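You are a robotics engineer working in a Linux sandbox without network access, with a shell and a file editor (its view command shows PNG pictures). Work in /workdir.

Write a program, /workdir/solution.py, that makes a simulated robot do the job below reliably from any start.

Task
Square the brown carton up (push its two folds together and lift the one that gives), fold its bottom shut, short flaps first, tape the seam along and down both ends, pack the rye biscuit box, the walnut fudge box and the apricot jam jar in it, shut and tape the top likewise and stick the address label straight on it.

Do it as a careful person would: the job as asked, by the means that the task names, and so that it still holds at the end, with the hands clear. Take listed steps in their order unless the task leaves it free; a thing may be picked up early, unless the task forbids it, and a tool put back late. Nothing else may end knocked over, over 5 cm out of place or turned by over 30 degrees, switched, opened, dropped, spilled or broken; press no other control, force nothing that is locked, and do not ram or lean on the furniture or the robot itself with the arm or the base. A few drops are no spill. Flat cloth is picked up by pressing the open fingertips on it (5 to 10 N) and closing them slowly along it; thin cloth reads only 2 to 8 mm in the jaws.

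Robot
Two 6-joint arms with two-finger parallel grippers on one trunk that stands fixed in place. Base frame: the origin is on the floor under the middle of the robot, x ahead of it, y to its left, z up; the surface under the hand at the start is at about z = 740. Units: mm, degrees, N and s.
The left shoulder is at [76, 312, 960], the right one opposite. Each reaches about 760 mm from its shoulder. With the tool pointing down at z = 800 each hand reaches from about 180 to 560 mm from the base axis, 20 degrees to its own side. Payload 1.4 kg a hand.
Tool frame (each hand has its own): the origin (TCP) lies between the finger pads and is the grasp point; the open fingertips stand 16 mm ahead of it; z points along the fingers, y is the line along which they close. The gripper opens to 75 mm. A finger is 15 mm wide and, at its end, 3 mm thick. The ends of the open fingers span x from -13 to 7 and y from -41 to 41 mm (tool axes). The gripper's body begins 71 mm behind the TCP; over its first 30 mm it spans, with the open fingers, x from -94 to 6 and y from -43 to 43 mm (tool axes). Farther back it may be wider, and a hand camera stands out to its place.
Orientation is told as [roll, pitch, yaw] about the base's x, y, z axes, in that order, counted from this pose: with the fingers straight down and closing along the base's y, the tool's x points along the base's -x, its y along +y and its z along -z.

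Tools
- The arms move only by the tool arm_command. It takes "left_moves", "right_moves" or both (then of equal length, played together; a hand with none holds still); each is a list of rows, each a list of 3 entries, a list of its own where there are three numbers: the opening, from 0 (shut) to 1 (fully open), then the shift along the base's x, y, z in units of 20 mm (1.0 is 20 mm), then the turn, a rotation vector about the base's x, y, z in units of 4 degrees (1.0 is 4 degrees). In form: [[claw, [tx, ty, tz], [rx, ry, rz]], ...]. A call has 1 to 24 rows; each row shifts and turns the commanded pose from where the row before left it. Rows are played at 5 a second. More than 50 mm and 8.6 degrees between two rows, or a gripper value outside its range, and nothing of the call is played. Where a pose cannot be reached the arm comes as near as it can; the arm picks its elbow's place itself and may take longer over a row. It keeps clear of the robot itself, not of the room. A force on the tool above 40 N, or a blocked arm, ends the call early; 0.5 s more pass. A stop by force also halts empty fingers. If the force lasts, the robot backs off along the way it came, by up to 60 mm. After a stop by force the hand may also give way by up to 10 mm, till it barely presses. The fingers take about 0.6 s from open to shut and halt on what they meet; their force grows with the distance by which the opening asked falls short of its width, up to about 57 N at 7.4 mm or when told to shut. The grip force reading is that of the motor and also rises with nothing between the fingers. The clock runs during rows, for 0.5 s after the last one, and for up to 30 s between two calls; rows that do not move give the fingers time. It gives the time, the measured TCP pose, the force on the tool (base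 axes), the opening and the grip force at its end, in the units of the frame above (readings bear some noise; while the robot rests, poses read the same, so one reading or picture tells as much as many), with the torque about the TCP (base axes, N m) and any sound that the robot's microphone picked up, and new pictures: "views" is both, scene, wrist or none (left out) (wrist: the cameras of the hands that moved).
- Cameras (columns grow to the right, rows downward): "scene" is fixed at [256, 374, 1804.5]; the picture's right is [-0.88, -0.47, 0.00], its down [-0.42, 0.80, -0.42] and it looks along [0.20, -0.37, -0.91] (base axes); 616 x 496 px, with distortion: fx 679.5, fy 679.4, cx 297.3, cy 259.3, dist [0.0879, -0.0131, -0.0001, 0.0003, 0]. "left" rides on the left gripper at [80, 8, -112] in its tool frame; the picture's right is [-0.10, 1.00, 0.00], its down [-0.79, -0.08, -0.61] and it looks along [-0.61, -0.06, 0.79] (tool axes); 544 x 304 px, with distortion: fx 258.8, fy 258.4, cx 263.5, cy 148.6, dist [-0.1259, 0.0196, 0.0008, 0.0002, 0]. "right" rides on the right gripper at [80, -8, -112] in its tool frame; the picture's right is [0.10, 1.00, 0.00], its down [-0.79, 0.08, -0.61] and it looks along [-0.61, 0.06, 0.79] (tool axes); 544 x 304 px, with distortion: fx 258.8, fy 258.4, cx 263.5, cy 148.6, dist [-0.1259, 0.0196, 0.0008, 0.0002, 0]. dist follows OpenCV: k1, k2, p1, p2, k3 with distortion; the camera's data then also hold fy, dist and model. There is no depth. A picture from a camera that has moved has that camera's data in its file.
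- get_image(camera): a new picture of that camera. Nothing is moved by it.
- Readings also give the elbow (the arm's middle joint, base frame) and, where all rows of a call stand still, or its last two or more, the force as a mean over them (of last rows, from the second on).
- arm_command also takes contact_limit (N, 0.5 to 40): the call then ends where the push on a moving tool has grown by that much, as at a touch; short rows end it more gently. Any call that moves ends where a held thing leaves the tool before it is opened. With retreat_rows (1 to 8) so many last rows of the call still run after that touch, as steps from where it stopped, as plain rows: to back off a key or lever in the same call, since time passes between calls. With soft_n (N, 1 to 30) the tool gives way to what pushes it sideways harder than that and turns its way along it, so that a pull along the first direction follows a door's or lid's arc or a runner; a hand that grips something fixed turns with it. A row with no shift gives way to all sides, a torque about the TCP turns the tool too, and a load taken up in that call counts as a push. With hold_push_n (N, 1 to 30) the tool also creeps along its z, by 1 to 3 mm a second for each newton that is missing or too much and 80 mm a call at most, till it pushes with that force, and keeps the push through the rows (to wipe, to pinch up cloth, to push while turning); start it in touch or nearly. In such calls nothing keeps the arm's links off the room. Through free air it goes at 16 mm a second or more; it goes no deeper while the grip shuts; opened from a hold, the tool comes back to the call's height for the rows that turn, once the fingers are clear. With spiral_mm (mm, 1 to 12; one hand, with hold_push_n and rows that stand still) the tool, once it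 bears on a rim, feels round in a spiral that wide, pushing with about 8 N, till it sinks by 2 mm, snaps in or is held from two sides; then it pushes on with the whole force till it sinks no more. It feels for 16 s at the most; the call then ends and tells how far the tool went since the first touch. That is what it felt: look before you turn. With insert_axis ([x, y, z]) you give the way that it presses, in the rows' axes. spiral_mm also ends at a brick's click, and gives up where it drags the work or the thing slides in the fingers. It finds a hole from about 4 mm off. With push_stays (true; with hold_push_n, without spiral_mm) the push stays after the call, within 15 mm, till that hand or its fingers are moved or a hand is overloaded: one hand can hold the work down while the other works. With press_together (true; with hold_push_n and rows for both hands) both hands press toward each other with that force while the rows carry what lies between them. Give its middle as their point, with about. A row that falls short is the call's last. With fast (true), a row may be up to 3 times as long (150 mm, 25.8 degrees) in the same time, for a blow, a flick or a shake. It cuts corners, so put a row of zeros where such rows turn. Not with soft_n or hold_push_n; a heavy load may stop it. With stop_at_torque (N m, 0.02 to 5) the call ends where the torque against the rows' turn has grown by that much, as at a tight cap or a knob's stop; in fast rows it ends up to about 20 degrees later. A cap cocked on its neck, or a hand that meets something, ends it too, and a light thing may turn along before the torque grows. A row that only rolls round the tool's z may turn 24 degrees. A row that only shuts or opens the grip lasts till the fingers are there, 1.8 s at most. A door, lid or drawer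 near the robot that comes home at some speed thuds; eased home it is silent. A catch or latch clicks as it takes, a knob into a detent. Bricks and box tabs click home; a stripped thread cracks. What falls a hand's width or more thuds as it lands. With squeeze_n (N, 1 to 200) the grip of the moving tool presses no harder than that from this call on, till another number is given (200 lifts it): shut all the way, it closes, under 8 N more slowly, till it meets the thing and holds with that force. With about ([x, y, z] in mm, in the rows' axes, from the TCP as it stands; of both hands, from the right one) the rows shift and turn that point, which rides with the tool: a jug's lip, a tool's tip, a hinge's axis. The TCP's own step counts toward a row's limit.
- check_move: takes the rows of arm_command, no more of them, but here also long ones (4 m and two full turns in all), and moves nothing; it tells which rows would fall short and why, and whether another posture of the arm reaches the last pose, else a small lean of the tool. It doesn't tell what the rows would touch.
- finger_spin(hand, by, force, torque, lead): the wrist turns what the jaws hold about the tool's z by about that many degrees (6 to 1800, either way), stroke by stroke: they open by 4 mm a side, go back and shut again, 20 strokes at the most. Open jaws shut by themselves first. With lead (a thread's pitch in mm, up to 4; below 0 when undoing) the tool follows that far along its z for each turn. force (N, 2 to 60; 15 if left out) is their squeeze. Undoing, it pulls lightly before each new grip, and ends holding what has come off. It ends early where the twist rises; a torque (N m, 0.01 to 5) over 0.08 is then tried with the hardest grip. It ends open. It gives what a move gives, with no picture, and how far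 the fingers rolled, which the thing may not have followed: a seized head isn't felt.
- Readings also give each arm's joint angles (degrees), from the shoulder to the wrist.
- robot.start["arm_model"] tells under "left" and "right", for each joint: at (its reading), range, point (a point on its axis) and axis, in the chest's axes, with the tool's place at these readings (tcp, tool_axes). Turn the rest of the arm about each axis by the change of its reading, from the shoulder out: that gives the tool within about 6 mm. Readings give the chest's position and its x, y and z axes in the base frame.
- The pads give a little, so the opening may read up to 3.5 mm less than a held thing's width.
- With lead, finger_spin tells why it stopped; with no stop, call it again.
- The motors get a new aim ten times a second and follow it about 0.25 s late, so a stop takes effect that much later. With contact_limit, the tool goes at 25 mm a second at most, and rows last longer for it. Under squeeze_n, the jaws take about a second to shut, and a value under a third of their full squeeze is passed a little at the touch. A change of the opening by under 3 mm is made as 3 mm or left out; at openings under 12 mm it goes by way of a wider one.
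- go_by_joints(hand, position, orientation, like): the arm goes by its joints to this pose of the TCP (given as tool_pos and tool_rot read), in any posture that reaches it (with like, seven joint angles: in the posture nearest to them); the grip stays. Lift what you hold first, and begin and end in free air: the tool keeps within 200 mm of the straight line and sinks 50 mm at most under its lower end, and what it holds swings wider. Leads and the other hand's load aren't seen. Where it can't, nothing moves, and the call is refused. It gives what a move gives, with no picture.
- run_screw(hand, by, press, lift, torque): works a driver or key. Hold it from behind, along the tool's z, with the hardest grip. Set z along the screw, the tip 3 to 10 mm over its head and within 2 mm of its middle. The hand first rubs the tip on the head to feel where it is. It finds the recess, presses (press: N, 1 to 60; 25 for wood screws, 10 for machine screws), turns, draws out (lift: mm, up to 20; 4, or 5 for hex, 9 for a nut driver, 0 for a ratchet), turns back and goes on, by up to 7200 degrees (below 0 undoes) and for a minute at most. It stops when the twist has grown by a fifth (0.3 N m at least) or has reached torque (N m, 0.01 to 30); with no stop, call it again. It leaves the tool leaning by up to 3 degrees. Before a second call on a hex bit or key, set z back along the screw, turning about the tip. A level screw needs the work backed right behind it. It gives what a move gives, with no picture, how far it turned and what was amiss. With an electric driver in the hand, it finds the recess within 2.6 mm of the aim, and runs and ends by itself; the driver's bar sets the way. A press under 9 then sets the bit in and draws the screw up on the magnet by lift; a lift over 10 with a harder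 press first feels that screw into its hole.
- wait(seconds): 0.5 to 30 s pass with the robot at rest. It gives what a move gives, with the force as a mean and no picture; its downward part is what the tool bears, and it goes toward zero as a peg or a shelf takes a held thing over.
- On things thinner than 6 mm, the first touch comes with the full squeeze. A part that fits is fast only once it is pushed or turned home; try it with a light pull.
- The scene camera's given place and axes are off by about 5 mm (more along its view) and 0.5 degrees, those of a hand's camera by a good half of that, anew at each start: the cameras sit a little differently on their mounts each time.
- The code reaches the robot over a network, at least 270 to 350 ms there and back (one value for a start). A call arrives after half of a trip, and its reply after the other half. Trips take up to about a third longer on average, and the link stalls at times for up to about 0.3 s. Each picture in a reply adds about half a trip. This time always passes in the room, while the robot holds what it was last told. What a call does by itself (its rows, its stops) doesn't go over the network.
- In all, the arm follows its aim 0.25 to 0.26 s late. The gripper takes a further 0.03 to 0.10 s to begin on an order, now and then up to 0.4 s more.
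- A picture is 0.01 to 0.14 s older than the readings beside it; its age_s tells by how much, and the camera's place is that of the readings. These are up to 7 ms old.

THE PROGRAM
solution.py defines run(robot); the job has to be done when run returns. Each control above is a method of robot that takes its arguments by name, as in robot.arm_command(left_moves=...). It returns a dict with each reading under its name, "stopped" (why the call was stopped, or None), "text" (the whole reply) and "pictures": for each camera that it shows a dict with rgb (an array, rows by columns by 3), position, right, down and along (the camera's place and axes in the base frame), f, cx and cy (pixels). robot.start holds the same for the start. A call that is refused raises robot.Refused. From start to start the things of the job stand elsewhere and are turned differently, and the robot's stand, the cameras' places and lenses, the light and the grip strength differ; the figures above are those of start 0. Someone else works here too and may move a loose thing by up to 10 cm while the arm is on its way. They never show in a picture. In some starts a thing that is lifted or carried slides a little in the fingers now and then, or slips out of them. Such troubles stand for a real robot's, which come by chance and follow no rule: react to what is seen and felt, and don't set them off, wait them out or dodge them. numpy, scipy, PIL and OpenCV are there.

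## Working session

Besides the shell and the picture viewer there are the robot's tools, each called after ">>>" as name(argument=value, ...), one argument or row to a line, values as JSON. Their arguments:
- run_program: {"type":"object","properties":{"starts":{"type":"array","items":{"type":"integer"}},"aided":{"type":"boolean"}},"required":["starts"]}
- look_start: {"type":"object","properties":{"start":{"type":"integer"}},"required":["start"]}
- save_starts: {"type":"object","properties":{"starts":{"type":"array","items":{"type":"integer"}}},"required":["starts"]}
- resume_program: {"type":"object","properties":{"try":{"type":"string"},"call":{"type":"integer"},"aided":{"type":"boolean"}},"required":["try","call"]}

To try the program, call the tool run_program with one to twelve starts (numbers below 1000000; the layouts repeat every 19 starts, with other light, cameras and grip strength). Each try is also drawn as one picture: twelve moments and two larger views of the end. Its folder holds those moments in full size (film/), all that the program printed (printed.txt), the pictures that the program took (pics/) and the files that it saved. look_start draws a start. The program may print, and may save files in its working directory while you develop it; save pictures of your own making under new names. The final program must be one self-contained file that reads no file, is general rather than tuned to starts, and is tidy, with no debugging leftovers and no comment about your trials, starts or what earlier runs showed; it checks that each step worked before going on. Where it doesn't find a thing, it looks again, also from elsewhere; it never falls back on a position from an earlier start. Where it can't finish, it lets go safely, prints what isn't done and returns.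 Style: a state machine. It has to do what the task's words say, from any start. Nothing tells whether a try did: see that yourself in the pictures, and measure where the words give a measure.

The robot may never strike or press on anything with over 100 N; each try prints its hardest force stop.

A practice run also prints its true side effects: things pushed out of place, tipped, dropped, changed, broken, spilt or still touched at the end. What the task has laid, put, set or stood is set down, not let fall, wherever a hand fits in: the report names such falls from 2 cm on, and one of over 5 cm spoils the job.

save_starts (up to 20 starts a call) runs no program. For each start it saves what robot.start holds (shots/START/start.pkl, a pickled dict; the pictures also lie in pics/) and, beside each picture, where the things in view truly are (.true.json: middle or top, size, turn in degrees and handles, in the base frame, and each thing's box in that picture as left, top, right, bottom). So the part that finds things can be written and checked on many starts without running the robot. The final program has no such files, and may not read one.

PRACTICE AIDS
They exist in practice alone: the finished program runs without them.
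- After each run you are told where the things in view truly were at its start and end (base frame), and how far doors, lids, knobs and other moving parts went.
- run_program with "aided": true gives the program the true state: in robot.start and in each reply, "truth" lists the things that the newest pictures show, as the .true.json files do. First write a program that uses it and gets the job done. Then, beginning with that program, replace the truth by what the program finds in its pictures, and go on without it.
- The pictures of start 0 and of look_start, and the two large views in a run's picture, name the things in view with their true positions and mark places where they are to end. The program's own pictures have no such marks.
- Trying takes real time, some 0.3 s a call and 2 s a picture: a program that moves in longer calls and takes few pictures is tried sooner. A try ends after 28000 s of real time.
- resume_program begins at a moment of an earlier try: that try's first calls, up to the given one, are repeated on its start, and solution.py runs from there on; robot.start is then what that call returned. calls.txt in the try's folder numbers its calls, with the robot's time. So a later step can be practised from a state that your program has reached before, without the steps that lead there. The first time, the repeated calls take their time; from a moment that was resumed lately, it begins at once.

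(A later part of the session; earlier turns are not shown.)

>>> run_program(
  starts=[183,176,184,185,186,187,188,189,190,191,192,193],
)

```text
start 183: the program ran to its end; ended at 1284 s after 521 calls; force stops 0; side effects: none; picture: runs/155_start183/film.png
truly, at the start (base frame, mm): brown carton middle [476.0, 146.0, 742.0], turned -64.0 degrees; rye biscuit box middle [523.0, 358.0, 760.0], turned -103.0 degrees; brown carton inside top [433.0, 125.0, 818.0], turned -64.0 degrees; walnut fudge box middle [379.0, 365.0, 758.0], turned -123.0 degrees; apricot jam jar middle [616.0, 320.0, 765.0], turned -95.0 degrees; address label middle [549.0, -178.0, 815.0], turned -116.0 degrees; brown carton front bottom flap middle [394.0, 106.0, 742.0], turned to 0.0 degrees (shut 90.0, open 0.0); brown carton back bottom flap middle [460.0, -29.0, 751.0], turned to 0.0 degrees (shut 90.0, open 0.0); brown carton left bottom flap middle [386.0, 130.0, 748.0], turned to 0.0 degrees (shut 90.0, open 0.0); brown carton left wall middle [465.0, 168.0, 748.0], turned to 2.0 degrees (shut 90.0, open 0.0); brown carton back wall middle [542.0, 11.0, 751.0], turned to 178.0 degrees (shut 90.0, open 0.0); brown carton left top flap middle [543.0, 207.0, 748.0], turned to 0.0 degrees (shut 90.0, open 0.0); brown carton front top flap middle [558.0, 186.0, 742.0], turned to 0.0 degrees (shut 90.0, open 0.0); label feeder middle [577.0, -191.0, 777.0], turned -116.0 degrees; brown carton back top flap middle [624.0, 51.0, 751.0], turned to 0.0 degrees (shut 90.0, open 0.0)
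truly, at the end (base frame, mm): brown carton middle [429.0, -27.0, 795.0], turned 147.0 degrees; address label middle [455.0, -1.0, 850.0], turned -123.0 degrees; red tape gun middle [480.0, -386.0, 769.0], turned 1.0 degrees
truly, parts that move: brown carton front bottom flap turns from 90 (shut) to 0 (open) degrees: 0 at the start, -9.7 to 90.4 on the way, 90 at the end; brown carton back bottom flap turns from 90 (shut) to 0 (open) degrees: 0 at the start, -28.3 to 90.9 on the way, 90.1 at the end; brown carton left bottom flap turns from 90 (shut) to 0 (open) degrees: 0 at the start, 0 to 128.6 on the way, 89.7 at the end; brown carton left wall turns from 90 (shut) to 0 (open) degrees: 2 at the start, 2 to 135 on the way, 89.1 at the end; brown carton back wall turns from 90 (shut) to 0 (open) degrees: 178 at the start, 45 to 178 on the way, 90.9 at the end; brown carton left top flap turns from 90 (shut) to 0 (open) degrees: 0 at the start, -1.8 to 101.6 on the way, 89.8 at the end; brown carton front top flap turns from 90 (shut) to 0 (open) degrees: 0 at the start, -10.8 to 90.4 on the way, 90.1 at the end; brown carton back top flap turns from 90 (shut) to 0 (open) degrees: 0 at the start, -10.9 to 90.9 on the way, 90.1 at the end
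lay_label: the top is not where it was
The parcel is packed, taped and labelled.

start 176: the program ran to its end; ended at 1365 s after 570 calls; force stops 0; side effects: none; picture: runs/155_start176/film.png
truly, at the start (base frame, mm): brown carton middle [350.0, 81.0, 742.0], turned -110.0 degrees; rye biscuit box middle [416.0, 293.0, 760.0], turned -73.0 degrees; brown carton inside top [306.0, 97.0, 818.0], turned -110.0 degrees; walnut fudge box middle [315.0, 315.0, 758.0], turned -76.0 degrees; apricot jam jar middle [513.0, 317.0, 765.0], turned -59.0 degrees; address label middle [439.0, -262.0, 815.0], turned -82.0 degrees; brown carton back wall middle [298.0, -60.0, 751.0], turned to 178.0 degrees (shut 90.0, open 0.0); brown carton back bottom flap middle [212.0, -28.0, 751.0], turned to 0.0 degrees (shut 90.0, open 0.0); brown carton left bottom flap middle [277.0, 135.0, 748.0], turned to 0.0 degrees (shut 90.0, open 0.0); brown carton back top flap middle [384.0, -91.0, 751.0], turned to 0.0 degrees (shut 90.0, open 0.0); brown carton front bottom flap middle [265.0, 113.0, 742.0], turned to 0.0 degrees (shut 90.0, open 0.0); brown carton left wall middle [359.0, 105.0, 748.0], turned to 2.0 degrees (shut 90.0, open 0.0); brown carton front top flap middle [436.0, 49.0, 742.0], turned to 0.0 degrees (shut 90.0, open 0.0); brown carton left top flap middle [441.0, 74.0, 748.0], turned to 0.0 degrees (shut 90.0, open 0.0); label feeder middle [469.0, -257.0, 777.0], turned -82.0 degrees; parcel leaflet middle [660.0, 48.0, 873.0], turned -91.0 degrees
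truly, at the end (base frame, mm): brown carton middle [367.0, -59.0, 795.0], turned 135.0 degrees; address label middle [394.0, -34.0, 850.0], turned -134.0 degrees; red tape gun middle [429.0, -460.0, 769.0], turned 0.0 degrees; label feeder middle [469.0, -257.0, 777.0], turned -82.0 degrees
truly, parts that move: brown carton back wall turns from 90 (shut) to 0 (open) degrees: 178 at the start, 45 to 178 on the way, 91.6 at the end; brown carton back bottom flap turns from 90 (shut) to 0 (open) degrees: 0 at the start, -43 to 90.9 on the way, 90 at the end; brown carton left bottom flap turns from 90 (shut) to 0 (open) degrees: 0 at the start, 0 to 117.7 on the way, 89.7 at the end; brown carton back top flap turns from 90 (shut) to 0 (open) degrees: 0 at the start, -10.2 to 90.8 on the way, 90 at the end; brown carton front bottom flap turns from 90 (shut) to 0 (open) degrees: 0 at the start, -21.2 to 90.4 on the way, 90 at the end; brown carton left wall turns from 90 (shut) to 0 (open) degrees: 2 at the start, 2 to 135 on the way, 88.4 at the end; brown carton front top flap turns from 90 (shut) to 0 (open) degrees: 0 at the start, -10.3 to 90.4 on the way, 90.1 at the end; brown carton left top flap turns from 90 (shut) to 0 (open) degrees: 0 at the start, -2 to 102.2 on the way, 89.8 at the end
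The parcel is packed, taped and labelled.

start 184: the program ran to its end; ended at 1341 s after 544 calls; force stops 0; side effects: none; picture: runs/155_start184/film.png
truly, at the start (base frame, mm): brown carton middle [388.0, 47.0, 742.0], turned -117.0 degrees; rye biscuit box middle [400.0, 317.0, 760.0], turned -94.0 degrees; brown carton inside top [346.0, 68.0, 818.0], turned -117.0 degrees; walnut fudge box middle [278.0, 333.0, 758.0], turned 22.0 degrees; apricot jam jar middle [496.0, 276.0, 765.0], turned -70.0 degrees; address label middle [491.0, -251.0, 815.0], turned -92.0 degrees; brown carton back bottom flap middle [239.0, -46.0, 751.0], turned to 0.0 degrees (shut 90.0, open 0.0); brown carton back wall middle [320.0, -87.0, 751.0], turned to 178.0 degrees (shut 90.0, open 0.0); brown carton left bottom flap middle [321.0, 109.0, 748.0], turned to 0.0 degrees (shut 90.0, open 0.0); brown carton front bottom flap middle [306.0, 88.0, 742.0], turned to 0.0 degrees (shut 90.0, open 0.0); brown carton back top flap middle [402.0, -128.0, 751.0], turned to 0.0 degrees (shut 90.0, open 0.0); brown carton left wall middle [399.0, 70.0, 748.0], turned to 2.0 degrees (shut 90.0, open 0.0); brown carton front top flap middle [469.0, 6.0, 742.0], turned to 0.0 degrees (shut 90.0, open 0.0); brown carton left top flap middle [477.0, 31.0, 748.0], turned to 0.0 degrees (shut 90.0, open 0.0); label feeder middle [521.0, -252.0, 777.0], turned -92.0 degrees; parcel leaflet middle [684.0, 48.0, 873.0], turned -90.0 degrees
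truly, at the end (base frame, mm): brown carton middle [388.0, -40.0, 795.0], turned 143.0 degrees; address label middle [416.0, -12.0, 850.0], turned -126.0 degrees; red tape gun middle [374.0, -439.0, 769.0], turned -8.0 degrees; label feeder middle [521.0, -252.0, 777.0], turned -92.0 degrees
truly, parts that move: brown carton back bottom flap turns from 90 (shut) to 0 (open) degrees: 0 at the start, -41.6 to 91.1 on the way, 90.1 at the end; brown carton back wall turns from 90 (shut) to 0 (open) degrees: 178 at the start, 45 to 178 on the way, 90.9 at the end; brown carton left bottom flap turns from 90 (shut) to 0 (open) degrees: 0 at the start, 0 to 108.5 on the way, 89.7 at the end; brown carton front bottom flap turns from 90 (shut) to 0 (open) degrees: 0 at the start, -20.6 to 90.4 on the way, 90 at the end; brown carton back top flap turns from 90 (shut) to 0 (open) degrees: 0 at the start, -10.6 to 91 on the way, 90.1 at the end; brown carton left wall turns from 90 (shut) to 0 (open) degrees: 2 at the start, 2 to 135 on the way, 89.1 at the end; brown carton front top flap turns from 90 (shut) to 0 (open) degrees: 0 at the start, -11.8 to 90.4 on the way, 90.1 at the end; brown carton left top flap turns from 90 (shut) to 0 (open) degrees: 0 at the start, -2.6 to 103.6 on the way, 89.8 at the end
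pick_goods: stopped in row 6 (left hand): the held thing left the tool; the commanded pose is now the measured one
The parcel is packed, taped and labelled.

start 185: the program ran to its end; ended at 474 s after 162 calls; force stops 0; side effects: none; picture: runs/155_start185/film.png
truly, at the start (base frame, mm): brown carton middle [344.0, 83.0, 742.0], turned -83.0 degrees; rye biscuit box middle [333.0, 250.0, 760.0], turned -179.0 degrees; brown carton inside top [297.0, 78.0, 818.0], turned -83.0 degrees; walnut fudge box middle [223.0, 294.0, 758.0], turned -80.0 degrees; apricot jam jar middle [456.0, 313.0, 765.0], turned -113.0 degrees; address label middle [401.0, -246.0, 815.0], turned -87.0 degrees; brown carton back bottom flap middle [271.0, -76.0, 751.0], turned to 0.0 degrees (shut 90.0, open 0.0); brown carton back wall middle [362.0, -65.0, 751.0], turned to 178.0 degrees (shut 90.0, open 0.0); brown carton front bottom flap middle [253.0, 73.0, 742.0], turned to 0.0 degrees (shut 90.0, open 0.0); brown carton left bottom flap middle [254.0, 98.0, 748.0], turned to 0.0 degrees (shut 90.0, open 0.0); brown carton left wall middle [341.0, 108.0, 748.0], turned to 2.0 degrees (shut 90.0, open 0.0); brown carton back top flap middle [453.0, -54.0, 751.0], turned to 0.0 degrees (shut 90.0, open 0.0); brown carton front top flap middle [435.0, 94.0, 742.0], turned to 0.0 degrees (shut 90.0, open 0.0); brown carton left top flap middle [428.0, 119.0, 748.0], turned to 0.0 degrees (shut 90.0, open 0.0); label feeder middle [431.0, -244.0, 777.0], turned -87.0 degrees; parcel leaflet middle [669.0, -6.0, 873.0], turned -94.0 degrees
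truly, at the end (base frame, mm): brown carton middle [344.0, 83.0, 742.0], turned -83.0 degrees; rye biscuit box middle [331.0, 338.0, 760.0], turned 156.0 degrees; brown carton inside top [297.0, 78.0, 818.0], turned -83.0 degrees; walnut fudge box middle [223.0, 294.0, 758.0], turned -80.0 degrees; apricot jam jar middle [454.0, 402.0, 765.0], turned -113.0 degrees; address label middle [401.0, -246.0, 815.0], turned -87.0 degrees
truly, parts that move: brown carton back bottom flap turns from 90 (shut) to 0 (open) degrees: 0 at the start, 0 to 0 on the way, 0 at the end; brown carton back wall turns from 90 (shut) to 0 (open) degrees: 178 at the start, 178 to 178 on the way, 178 at the end; brown carton front bottom flap turns from 90 (shut) to 0 (open) degrees: 0 at the start, 0 to 0 on the way, 0 at the end; brown carton left bottom flap turns from 90 (shut) to 0 (open) degrees: 0 at the start, 0 to 0 on the way, 0 at the end; brown carton left wall turns from 90 (shut) to 0 (open) degrees: 2 at the start, 2 to 2 on the way, 2 at the end; brown carton back top flap turns from 90 (shut) to 0 (open) degrees: 0 at the start, 0 to 0 on the way, 0 at the end; brown carton front top flap turns from 90 (shut) to 0 (open) degrees: 0 at the start, 0 to 0 on the way, 0 at the end; brown carton left top flap turns from 90 (shut) to 0 (open) degrees: 0 at the start, 0 to 0 on the way, 0 at the end
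survey: the right arm finds no free way
survey: the right arm finds no free way
survey: the right arm finds no free way
survey: the right arm finds no free way
make_room: the right arm finds no free way
find_carton: the right arm finds no free way
find_carton: the right arm finds no free way
find_carton: the right hand did not get to its place
find_carton: the right arm finds no free way
find_carton: the right arm finds no free way
stop: the right arm finds no free way
Not done: square the carton up; fold and tape the bottom; pack the rye biscuit box; pack the walnut fudge box; pack the apricot jam jar; fold and tape the top; put the tape gun back; stick the label on

start 186: the program ran to its end; ended at 1350 s after 554 calls; force stops 0; side effects: rye biscuit box was let fall 3 cm into its place; picture: runs/155_start186/film.png
truly, at the start (base frame, mm): rye biscuit box middle [504.0, 308.0, 760.0], turned -102.0 degrees; brown carton inside top [447.0, 91.0, 818.0], turned -120.0 degrees; walnut fudge box middle [378.0, 300.0, 758.0], turned 173.0 degrees; apricot jam jar middle [596.0, 356.0, 765.0], turned -113.0 degrees; address label middle [534.0, -203.0, 815.0], turned -93.0 degrees; brown carton back bottom flap middle [334.0, -17.0, 751.0], turned to 0.0 degrees (shut 90.0, open 0.0); brown carton back wall middle [413.0, -63.0, 751.0], turned to 178.0 degrees (shut 90.0, open 0.0); brown carton front bottom flap middle [408.0, 113.0, 742.0], turned to 0.0 degrees (shut 90.0, open 0.0); brown carton back top flap middle [492.0, -108.0, 751.0], turned to 0.0 degrees (shut 90.0, open 0.0); brown carton left bottom flap middle [424.0, 133.0, 748.0], turned to 0.0 degrees (shut 90.0, open 0.0); brown carton left wall middle [500.0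, 89.0, 748.0], turned to 2.0 degrees (shut 90.0, open 0.0); brown carton front top flap middle [567.0, 22.0, 742.0], turned to 0.0 degrees (shut 90.0, open 0.0); brown carton left top flap middle [576.0, 46.0, 748.0], turned to 0.0 degrees (shut 90.0, open 0.0); label feeder middle [564.0, -205.0, 777.0], turned -93.0 degrees
truly, at the end (base frame, mm): brown carton middle [408.0, -47.0, 795.0], turned 146.0 degrees; address label middle [432.0, -19.0, 850.0], turned -125.0 degrees; red tape gun middle [537.0, -380.0, 769.0], turned 4.0 degrees
truly, parts that move: brown carton back bottom flap turns from 90 (shut) to 0 (open) degrees: 0 at the start, -31.5 to 90.9 on the way, 90 at the end; brown carton back wall turns from 90 (shut) to 0 (open) degrees: 178 at the start, 45 to 178 on the way, 90.9 at the end; brown carton front bottom flap turns from 90 (shut) to 0 (open) degrees: 0 at the start, -8.5 to 90.4 on the way, 90 at the end; brown carton back top flap turns from 90 (shut) to 0 (open) degrees: 0 at the start, -10.7 to 90.8 on the way, 90 at the end; brown carton left bottom flap turns from 90 (shut) to 0 (open) degrees: 0 at the start, 0 to 119.4 on the way, 89.7 at the end; brown carton left wall turns from 90 (shut) to 0 (open) degrees: 2 at the start, 2 to 135 on the way, 89.1 at the end; brown carton front top flap turns from 90 (shut) to 0 (open) degrees: 0 at the start, -9.2 to 90.4 on the way, 90.1 at the end; brown carton left top flap turns from 90 (shut) to 0 (open) degrees: 0 at the start, -2.7 to 105.2 on the way, 89.7 at the end
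pick_goods: the apricot jam jar is not where it was
The parcel is packed, taped and labelled.

start 187: the program ran to its end; ended at 1362 s after 566 calls; force stops 0; side effects: none; picture: runs/155_start187/film.png
truly, at the start (base frame, mm): brown carton middle [361.0, 63.0, 742.0], turned -112.0 degrees; rye biscuit box middle [381.0, 315.0, 760.0], turned -87.0 degrees; brown carton inside top [318.0, 81.0, 818.0], turned -112.0 degrees; walnut fudge box middle [277.0, 370.0, 758.0], turned 43.0 degrees; apricot jam jar middle [477.0, 348.0, 765.0], turned -60.0 degrees; address label middle [448.0, -188.0, 815.0], turned -97.0 degrees; brown carton back bottom flap middle [221.0, -42.0, 751.0], turned to 0.0 degrees (shut 90.0, open 0.0); brown carton back wall middle [306.0, -76.0, 751.0], turned to 178.0 degrees (shut 90.0, open 0.0); brown carton front bottom flap middle [277.0, 97.0, 742.0], turned to 0.0 degrees (shut 90.0, open 0.0); brown carton left bottom flap middle [290.0, 119.0, 748.0], turned to 0.0 degrees (shut 90.0, open 0.0); brown carton left wall middle [371.0, 86.0, 748.0], turned to 2.0 degrees (shut 90.0, open 0.0); brown carton back top flap middle [391.0, -110.0, 751.0], turned to 0.0 degrees (shut 90.0, open 0.0); brown carton front top flap middle [446.0, 29.0, 742.0], turned to 0.0 degrees (shut 90.0, open 0.0); brown carton left top flap middle [452.0, 54.0, 748.0], turned to 0.0 degrees (shut 90.0, open 0.0); label feeder middle [478.0, -192.0, 777.0], turned -97.0 degrees
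truly, at the end (base frame, mm): brown carton middle [406.0, -43.0, 795.0], turned 146.0 degrees; address label middle [431.0, -12.0, 850.0], turned -123.0 degrees; red tape gun middle [453.0, -401.0, 769.0], turned 12.0 degrees; label feeder middle [478.0, -192.0, 777.0], turned -97.0 degrees
truly, parts that move: brown carton back bottom flap turns from 90 (shut) to 0 (open) degrees: 0 at the start, -29.2 to 90.9 on the way, 90 at the end; brown carton back wall turns from 90 (shut) to 0 (open) degrees: 178 at the start, 45 to 178 on the way, 90.5 at the end; brown carton front bottom flap turns from 90 (shut) to 0 (open) degrees: 0 at the start, -23.3 to 90.4 on the way, 90 at the end; brown carton left bottom flap turns from 90 (shut) to 0 (open) degrees: 0 at the start, 0 to 109.8 on the way, 89.7 at the end; brown carton left wall turns from 90 (shut) to 0 (open) degrees: 2 at the start, 2 to 135 on the way, 89.5 at the end; brown carton back top flap turns from 90 (shut) to 0 (open) degrees: 0 at the start, -11 to 90.8 on the way, 90 at the end; brown carton front top flap turns from 90 (shut) to 0 (open) degrees: 0 at the start, -9.8 to 90.3 on the way, 90.1 at the end; brown carton left top flap turns from 90 (shut) to 0 (open) degrees: 0 at the start, -2 to 98 on the way, 89.8 at the end
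The parcel is packed, taped and labelled.

start 188: the program ran to its end; ended at 1462 s after 604 calls; force stops 0; side effects: none; picture: runs/155_start188/film.png
truly, at the start (base frame, mm): brown carton middle [405.0, 118.0, 742.0], turned -121.0 degrees; rye biscuit box middle [431.0, 424.0, 760.0], turned -55.0 degrees; brown carton inside top [365.0, 142.0, 818.0], turned -121.0 degrees; walnut fudge box middle [281.0, 378.0, 758.0], turned 2.0 degrees; apricot jam jar middle [532.0, 348.0, 765.0], turned -98.0 degrees; address label middle [481.0, -161.0, 815.0], turned -89.0 degrees; brown carton back wall middle [328.0, -11.0, 751.0], turned to 178.0 degrees (shut 90.0, open 0.0); brown carton back bottom flap middle [250.0, 36.0, 751.0], turned to 0.0 degrees (shut 90.0, open 0.0); brown carton back top flap middle [407.0, -58.0, 751.0], turned to 0.0 degrees (shut 90.0, open 0.0); brown carton front bottom flap middle [327.0, 165.0, 742.0], turned to 0.0 degrees (shut 90.0, open 0.0); brown carton left bottom flap middle [343.0, 184.0, 748.0], turned to 0.0 degrees (shut 90.0, open 0.0); brown carton left wall middle [418.0, 139.0, 748.0], turned to 2.0 degrees (shut 90.0, open 0.0); brown carton front top flap middle [483.0, 71.0, 742.0], turned to 0.0 degrees (shut 90.0, open 0.0); brown carton left top flap middle [493.0, 95.0, 748.0], turned to 0.0 degrees (shut 90.0, open 0.0); label feeder middle [512.0, -160.0, 777.0], turned -89.0 degrees; red tape gun middle [418.0, -348.0, 769.0], turned -13.0 degrees
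truly, at the end (base frame, mm): brown carton middle [406.0, -20.0, 795.0], turned 145.0 degrees; address label middle [432.0, 6.0, 850.0], turned -125.0 degrees; red tape gun middle [421.0, -350.0, 769.0], turned -13.0 degrees
truly, parts that move: brown carton back wall turns from 90 (shut) to 0 (open) degrees: 178 at the start, 45 to 178 on the way, 90.1 at the end; brown carton back bottom flap turns from 90 (shut) to 0 (open) degrees: 0 at the start, -25 to 90.8 on the way, 90 at the end; brown carton back top flap turns from 90 (shut) to 0 (open) degrees: 0 at the start, -9.5 to 90.8 on the way, 90.1 at the end; brown carton front bottom flap turns from 90 (shut) to 0 (open) degrees: 0 at the start, -23.1 to 90.4 on the way, 90 at the end; brown carton left bottom flap turns from 90 (shut) to 0 (open) degrees: 0 at the start, 0 to 120.6 on the way, 89.7 at the end; brown carton left wall turns from 90 (shut) to 0 (open) degrees: 2 at the start, 2 to 135 on the way, 89.9 at the end; brown carton front top flap turns from 90 (shut) to 0 (open) degrees: 0 at the start, -10.4 to 90.4 on the way, 90.1 at the end; brown carton left top flap turns from 90 (shut) to 0 (open) degrees: 0 at the start, -1.9 to 103.5 on the way, 89.8 at the end
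The parcel is packed, taped and labelled.

start 189: the program ran to its end; ended at 1989 s after 787 calls; force stops 0; side effects: none; picture: runs/155_start189/film.png
truly, at the start (base frame, mm): brown carton middle [353.0, 165.0, 742.0], turned -87.0 degrees; rye biscuit box middle [407.0, 386.0, 760.0], turned -98.0 degrees; brown carton inside top [306.0, 162.0, 818.0], turned -87.0 degrees; walnut fudge box middle [280.0, 408.0, 758.0], turned -69.0 degrees; apricot jam jar middle [518.0, 412.0, 765.0], turned -79.0 degrees; address label middle [448.0, -140.0, 815.0], turned -92.0 degrees; brown carton back bottom flap middle [270.0, 10.0, 751.0], turned to 0.0 degrees (shut 90.0, open 0.0); brown carton back wall middle [361.0, 15.0, 751.0], turned to 178.0 degrees (shut 90.0, open 0.0); brown carton front bottom flap middle [262.0, 159.0, 742.0], turned to 0.0 degrees (shut 90.0, open 0.0); brown carton left bottom flap middle [264.0, 185.0, 748.0], turned to 0.0 degrees (shut 90.0, open 0.0); brown carton left wall middle [352.0, 190.0, 748.0], turned to 2.0 degrees (shut 90.0, open 0.0); brown carton back top flap middle [453.0, 20.0, 751.0], turned to 0.0 degrees (shut 90.0, open 0.0); brown carton front top flap middle [444.0, 170.0, 742.0], turned to 0.0 degrees (shut 90.0, open 0.0); brown carton left top flap middle [439.0, 195.0, 748.0], turned to 0.0 degrees (shut 90.0, open 0.0); label feeder middle [478.0, -141.0, 777.0], turned -92.0 degrees; parcel leaflet middle [673.0, 76.0, 873.0], turned -95.0 degrees
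truly, at the end (base frame, mm): brown carton middle [420.0, -14.0, 795.0], turned 142.0 degrees; address label middle [442.0, 23.0, 850.0], turned -129.0 degrees; red tape gun middle [476.0, -349.0, 769.0], turned -16.0 degrees
truly, parts that move: brown carton back bottom flap turns from 90 (shut) to 0 (open) degrees: 0 at the start, -34 to 90.6 on the way, 90 at the end; brown carton back wall turns from 90 (shut) to 0 (open) degrees: 178 at the start, 45 to 178 on the way, 92.6 at the end; brown carton front bottom flap turns from 90 (shut) to 0 (open) degrees: 0 at the start, -21.2 to 90.4 on the way, 90 at the end; brown carton left bottom flap turns from 90 (shut) to 0 (open) degrees: 0 at the start, 0 to 108.7 on the way, 89.7 at the end; brown carton left wall turns from 90 (shut) to 0 (open) degrees: 2 at the start, 2 to 135 on the way, 87.4 at the end; brown carton back top flap turns from 90 (shut) to 0 (open) degrees: 0 at the start, -10 to 90.6 on the way, 89.9 at the end; brown carton front top flap turns from 90 (shut) to 0 (open) degrees: 0 at the start, -10.7 to 90.4 on the way, 90 at the end; brown carton left top flap turns from 90 (shut) to 0 (open) degrees: 0 at the start, -4.3 to 104.2 on the way, 89.7 at the end
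survey: not found: leaflet
survey: not found: leaflet
survey: not found: leaflet
lay_label: the left hand did not get to its place
press_label: the right arm finds no free way
The parcel is packed, taped and labelled.

start 190: the program ran to its end; ended at 896 s after 318 calls; force stops 0; side effects: none; picture: runs/155_start190/film.png
truly, at the start (base frame, mm): brown carton middle [464.0, -26.0, 742.0], turned -94.0 degrees; rye biscuit box middle [474.0, 175.0, 760.0], turned -97.0 degrees; brown carton inside top [417.0, -23.0, 818.0], turned -94.0 degrees; walnut fudge box middle [352.0, 171.0, 758.0], turned -72.0 degrees; apricot jam jar middle [603.0, 167.0, 765.0], turned -63.0 degrees; address label middle [590.0, -358.0, 815.0], turned -83.0 degrees; brown carton back bottom flap middle [364.0, -169.0, 751.0], turned to 0.0 degrees (shut 90.0, open 0.0); brown carton left bottom flap middle [379.0, 5.0, 748.0], turned to 0.0 degrees (shut 90.0, open 0.0); brown carton front bottom flap middle [373.0, -20.0, 742.0], turned to 0.0 degrees (shut 90.0, open 0.0); brown carton back wall middle [455.0, -175.0, 751.0], turned to 178.0 degrees (shut 90.0, open 0.0); brown carton left wall middle [466.0, 0.0, 748.0], turned to 2.0 degrees (shut 90.0, open 0.0); brown carton back top flap middle [546.0, -181.0, 751.0], turned to 0.0 degrees (shut 90.0, open 0.0); brown carton left top flap middle [553.0, -6.0, 748.0], turned to 0.0 degrees (shut 90.0, open 0.0); brown carton front top flap middle [555.0, -31.0, 742.0], turned to 0.0 degrees (shut 90.0, open 0.0); label feeder middle [621.0, -355.0, 777.0], turned -83.0 degrees
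truly, at the end (base frame, mm): brown carton middle [416.0, -57.0, 811.0], turned 154.0 degrees; rye biscuit box middle [476.0, 265.0, 760.0], turned -96.0 degrees; brown carton inside top [442.0, 16.0, 765.0], turned 154.0 degrees; walnut fudge box middle [352.0, 171.0, 758.0], turned -72.0 degrees; apricot jam jar middle [603.0, 167.0, 765.0], turned -63.0 degrees; address label middle [590.0, -358.0, 815.0], turned -83.0 degrees; red tape gun middle [448.0, -539.0, 769.0], turned 35.0 degrees; label feeder middle [621.0, -355.0, 777.0], turned -83.0 degrees
truly, parts that move: brown carton back bottom flap turns from 90 (shut) to 0 (open) degrees: 0 at the start, -36.6 to 90.9 on the way, 90.1 at the end; brown carton left bottom flap turns from 90 (shut) to 0 (open) degrees: 0 at the start, 0 to 127.9 on the way, 89.8 at the end; brown carton front bottom flap turns from 90 (shut) to 0 (open) degrees: 0 at the start, -24 to 90.4 on the way, 90.1 at the end; brown carton back wall turns from 90 (shut) to 0 (open) degrees: 178 at the start, 45 to 178 on the way, 89.6 at the end; brown carton left wall turns from 90 (shut) to 0 (open) degrees: 2 at the start, 2 to 135 on the way, 90.4 at the end; brown carton back top flap turns from 90 (shut) to 0 (open) degrees: 0 at the start, -1.1 to 10.9 on the way, 1 at the end; brown carton left top flap turns from 90 (shut) to 0 (open) degrees: 0 at the start, 0 to 3 on the way, 1 at the end; brown carton front top flap turns from 90 (shut) to 0 (open) degrees: 0 at the start, -0.4 to 5.6 on the way, 0.9 at the end
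place_carton: the carton is not to be seen
find_carton: the carton is not to be seen
find_carton: the carton is not to be seen
find_carton: the carton is not to be seen
find_carton: the carton is not to be seen
find_carton: the carton is not to be seen
Not done: pack the rye biscuit box; pack the walnut fudge box; pack the apricot jam jar; fold and tape the top; put the tape gun back; stick the label on

start 191: the program ran to its end; ended at 1444 s after 599 calls; force stops 0; side effects: none; picture: runs/155_start191/film.png
truly, at the start (base frame, mm): rye biscuit box middle [361.0, 370.0, 760.0], turned 61.0 degrees; brown carton inside top [299.0, 126.0, 818.0], turned -119.0 degrees; walnut fudge box middle [221.0, 379.0, 758.0], turned -113.0 degrees; apricot jam jar middle [464.0, 309.0, 765.0], turned -80.0 degrees; address label middle [389.0, -215.0, 815.0], turned -92.0 degrees; brown carton back wall middle [267.0, -28.0, 751.0], turned to 178.0 degrees (shut 90.0, open 0.0); brown carton back bottom flap middle [188.0, 16.0, 751.0], turned to 0.0 degrees (shut 90.0, open 0.0); brown carton back top flap middle [347.0, -72.0, 751.0], turned to 0.0 degrees (shut 90.0, open 0.0); brown carton left wall middle [353.0, 125.0, 748.0], turned to 2.0 degrees (shut 90.0, open 0.0); brown carton front bottom flap middle [261.0, 147.0, 742.0], turned to 0.0 degrees (shut 90.0, open 0.0); brown carton left bottom flap middle [276.0, 167.0, 748.0], turned to 0.0 degrees (shut 90.0, open 0.0); brown carton front top flap middle [420.0, 59.0, 742.0], turned to 0.0 degrees (shut 90.0, open 0.0); brown carton left top flap middle [429.0, 82.0, 748.0], turned to 0.0 degrees (shut 90.0, open 0.0); label feeder middle [419.0, -216.0, 777.0], turned -92.0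 degrees; parcel leaflet middle [653.0, 90.0, 873.0], turned -90.0 degrees; red tape gun middle [320.0, -387.0, 769.0], turned -2.0 degrees
truly, at the end (base frame, mm): brown carton middle [378.0, -59.0, 795.0], turned 146.0 degrees; address label middle [403.0, -33.0, 850.0], turned -124.0 degrees; red tape gun middle [322.0, -387.0, 769.0], turned -1.0 degrees; label feeder middle [419.0, -216.0, 777.0], turned -92.0 degrees
truly, parts that move: brown carton back wall turns from 90 (shut) to 0 (open) degrees: 178 at the start, 45 to 178 on the way, 90.2 at the end; brown carton back bottom flap turns from 90 (shut) to 0 (open) degrees: 0 at the start, -41.7 to 90.9 on the way, 90 at the end; brown carton back top flap turns from 90 (shut) to 0 (open) degrees: 0 at the start, -11 to 90.9 on the way, 89.6 at the end; brown carton left wall turns from 90 (shut) to 0 (open) degrees: 2 at the start, 2 to 135 on the way, 89.8 at the end; brown carton front bottom flap turns from 90 (shut) to 0 (open) degrees: 0 at the start, -24.2 to 90.4 on the way, 90 at the end; brown carton left bottom flap turns from 90 (shut) to 0 (open) degrees: 0 at the start, 0 to 111.8 on the way, 89.7 at the end; brown carton front top flap turns from 90 (shut) to 0 (open) degrees: 0 at the start, -9.2 to 90.4 on the way, 89.9 at the end; brown carton left top flap turns from 90 (shut) to 0 (open) degrees: 0 at the start, -3.5 to 99.9 on the way, 89.7 at the end
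make_room: the apricot jam jar is not where it was
tape: the tape gun has slipped in the fingers
The parcel is packed, taped and labelled.

start 192: the program ran to its end; ended at 1227 s after 512 calls; force stops 0; side effects: none; picture: runs/155_start192/film.png
truly, at the start (base frame, mm): brown carton middle [382.0, 148.0, 742.0], turned -86.0 degrees; rye biscuit box middle [450.0, 390.0, 760.0], turned -90.0 degrees; brown carton inside top [335.0, 144.0, 818.0], turned -86.0 degrees; walnut fudge box middle [356.0, 426.0, 758.0], turned 100.0 degrees; apricot jam jar middle [545.0, 380.0, 765.0], turned -90.0 degrees; address label middle [535.0, -170.0, 815.0], turned -90.0 degrees; brown carton back bottom flap middle [301.0, -8.0, 751.0], turned to 0.0 degrees (shut 90.0, open 0.0); brown carton back wall middle [392.0, -2.0, 751.0], turned to 178.0 degrees (shut 90.0, open 0.0); brown carton front bottom flap middle [291.0, 141.0, 742.0], turned to 0.0 degrees (shut 90.0, open 0.0); brown carton left bottom flap middle [293.0, 167.0, 748.0], turned to 0.0 degrees (shut 90.0, open 0.0); brown carton back top flap middle [483.0, 4.0, 751.0], turned to 0.0 degrees (shut 90.0, open 0.0); brown carton left wall middle [380.0, 173.0, 748.0], turned to 2.0 degrees (shut 90.0, open 0.0); brown carton front top flap middle [473.0, 154.0, 742.0], turned to 0.0 degrees (shut 90.0, open 0.0); brown carton left top flap middle [468.0, 178.0, 748.0], turned to 0.0 degrees (shut 90.0, open 0.0); label feeder middle [565.0, -170.0, 777.0], turned -90.0 degrees; red tape gun middle [436.0, -305.0, 769.0], turned 0.0 degrees
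truly, at the end (base frame, mm): brown carton middle [400.0, -38.0, 795.0], turned 143.0 degrees; address label middle [424.0, -10.0, 850.0], turned -127.0 degrees; red tape gun middle [436.0, -304.0, 769.0], turned 1.0 degrees
truly, parts that move: brown carton back bottom flap turns from 90 (shut) to 0 (open) degrees: 0 at the start, -35.9 to 91 on the way, 90 at the end; brown carton back wall turns from 90 (shut) to 0 (open) degrees: 178 at the start, 45 to 178 on the way, 90.5 at the end; brown carton front bottom flap turns from 90 (shut) to 0 (open) degrees: 0 at the start, -9.8 to 90.4 on the way, 90.1 at the end; brown carton left bottom flap turns from 90 (shut) to 0 (open) degrees: 0 at the start, 0 to 115.8 on the way, 89.7 at the end; brown carton back top flap turns from 90 (shut) to 0 (open) degrees: 0 at the start, -9.9 to 90.9 on the way, 90.1 at the end; brown carton left wall turns from 90 (shut) to 0 (open) degrees: 2 at the start, 2 to 135 on the way, 89.5 at the end; brown carton front top flap turns from 90 (shut) to 0 (open) degrees: 0 at the start, -10.7 to 90.4 on the way, 90.1 at the end; brown carton left top flap turns from 90 (shut) to 0 (open) degrees: 0 at the start, -1.9 to 103 on the way, 89.8 at the end
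The parcel is packed, taped and labelled.

start 193: the program ran to its end; ended at 1240 s after 505 calls; force stops 0; side effects: none; picture: runs/155_start193/film.png
truly, at the start (base frame, mm): brown carton middle [370.0, 34.0, 742.0], turned -107.0 degrees; rye biscuit box middle [405.0, 309.0, 760.0], turned -98.0 degrees; brown carton inside top [325.0, 48.0, 818.0], turned -107.0 degrees; walnut fudge box middle [267.0, 320.0, 758.0], turned -115.0 degrees; apricot jam jar middle [531.0, 243.0, 765.0], turned -63.0 degrees; address label middle [465.0, -250.0, 815.0], turned -79.0 degrees; brown carton back bottom flap middle [238.0, -82.0, 751.0], turned to 0.0 degrees (shut 90.0, open 0.0); brown carton back wall middle [325.0, -109.0, 751.0], turned to 178.0 degrees (shut 90.0, open 0.0); brown carton front bottom flap middle [283.0, 61.0, 742.0], turned to 0.0 degrees (shut 90.0, open 0.0); brown carton left bottom flap middle [294.0, 84.0, 748.0], turned to 0.0 degrees (shut 90.0, open 0.0); brown carton left wall middle [378.0, 58.0, 748.0], turned to 2.0 degrees (shut 90.0, open 0.0); brown carton back top flap middle [412.0, -137.0, 751.0], turned to 0.0 degrees (shut 90.0, open 0.0); brown carton front top flap middle [457.0, 6.0, 742.0], turned to 0.0 degrees (shut 90.0, open 0.0); brown carton left top flap middle [461.0, 31.0, 748.0], turned to 0.0 degrees (shut 90.0, open 0.0); label feeder middle [495.0, -244.0, 777.0], turned -79.0 degrees; red tape gun middle [379.0, -414.0, 769.0], turned 8.0 degrees
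truly, at the end (base frame, mm): brown carton middle [388.0, -37.0, 795.0], turned 146.0 degrees; address label middle [410.0, -7.0, 850.0], turned -124.0 degrees; red tape gun middle [376.0, -415.0, 769.0], turned 10.0 degrees; label feeder middle [495.0, -244.0, 777.0], turned -79.0 degrees
truly, parts that move: brown carton back bottom flap turns from 90 (shut) to 0 (open) degrees: 0 at the start, -35.8 to 91.1 on the way, 90 at the end; brown carton back wall turns from 90 (shut) to 0 (open) degrees: 178 at the start, 45 to 178 on the way, 90.4 at the end; brown carton front bottom flap turns from 90 (shut) to 0 (open) degrees: 0 at the start, -21.9 to 90.4 on the way, 90 at the end; brown carton left bottom flap turns from 90 (shut) to 0 (open) degrees: 0 at the start, 0 to 106.8 on the way, 89.7 at the end; brown carton left wall turns from 90 (shut) to 0 (open) degrees: 2 at the start, 2 to 135 on the way, 89.6 at the end; brown carton back top flap turns from 90 (shut) to 0 (open) degrees: 0 at the start, -10.6 to 91 on the way, 90 at the end; brown carton front top flap turns from 90 (shut) to 0 (open) degrees: 0 at the start, -10.6 to 90.4 on the way, 90.1 at the end; brown carton left top flap turns from 90 (shut) to 0 (open) degrees: 0 at the start, -2 to 104.1 on the way, 89.8 at the end
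The parcel is packed, taped and labelled.
```

```bash
cd /workdir; cat runs/155_start185/printed.txt; head -30 runs/155_start185/calls.txt; echo ----; cat runs/155_start190/printed.txt; tail -40 runs/155_start190/calls.txt; wc -l src/*
```

```text
survey: the right arm finds no free way
survey: the right arm finds no free way
survey: the right arm finds no free way
survey: the right arm finds no free way
make_room: the right arm finds no free way
find_carton: the right arm finds no free way
find_carton: the right arm finds no free way
find_carton: the right hand did not get to its place
find_carton: the right arm finds no free way
find_carton: the right arm finds no free way
stop: the right arm finds no free way
Not done: square the carton up; fold and tape the bottom; pack the rye biscuit box; pack the walnut fudge box; pack the apricot jam jar; fold and tape the top; put the tape gun back; stick the label on
1 3.5 s arm_command
2 8.0 s arm_command
3 8.3 s get_image
4 16.6 s arm_command
5 18.1 s arm_command
6 18.4 s get_image
7 24.4 s arm_command
8 26.8 s arm_command
9 27.1 s get_image
10 33.1 s arm_command
11 36.0 s arm_command
12 36.3 s get_image
13 39.5 s arm_command
14 39.9 s get_image
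15 45.8 s arm_command
16 49.3 s arm_command
17 49.6 s get_image
18 55.5 s arm_command
19 57.3 s arm_command
20 57.6 s get_image
21 63.6 s arm_command
22 65.2 s arm_command
23 69.8 s get_image
24 75.9 s arm_command
25 77.3 s arm_command
26 77.6 s get_image
27 83.8 s arm_command
28 86.3 s arm_command
29 86.7 s get_image
30 92.6 s arm_command
----
place_carton: the carton is not to be seen
find_carton: the carton is not to be seen
find_carton: the carton is not to be seen
find_carton: the carton is not to be seen
find_carton: the carton is not to be seen
find_carton: the carton is not to be seen
Not done: pack the rye biscuit box; pack the walnut fudge box; pack the apricot jam jar; fold and tape the top; put the tape gun back; stick the label on
279 704.5 s arm_command
280 706.3 s arm_command
281 708.4 s arm_command
282 711.9 s arm_command
283 715.8 s arm_command
284 716.2 s get_image
285 721.6 s arm_command
286 722.0 s get_image
287 727.5 s arm_command
288 727.9 s get_image
289 733.3 s arm_command
290 738.8 s arm_command
291 756.2 s get_image
292 761.7 s arm_command
293 762.1 s get_image
294 767.6 s arm_command
295 768.0 s get_image
296 773.4 s arm_command
297 778.7 s arm_command
298 795.1 s get_image
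299 800.7 s arm_command
300 801.1 s get_image
301 806.6 s arm_command
302 807.0 s get_image
303 812.4 s arm_command
304 818.0 s arm_command
305 833.9 s get_image
306 839.3 s arm_command
307 839.7 s get_image
308 845.5 s arm_command
309 845.9 s get_image
310 851.3 s arm_command
311 856.9 s arm_command
312 873.4 s get_image
313 878.8 s arm_command
314 879.2 s get_image
315 884.9 s arm_command
316 885.3 s get_image
317 890.7 s arm_command
318 896.2 s arm_command
   488 src/a_arms.py
   556 src/b_eyes.py
   309 src/c_poses.py
  1367 src/d_job.py
  2720 total
```

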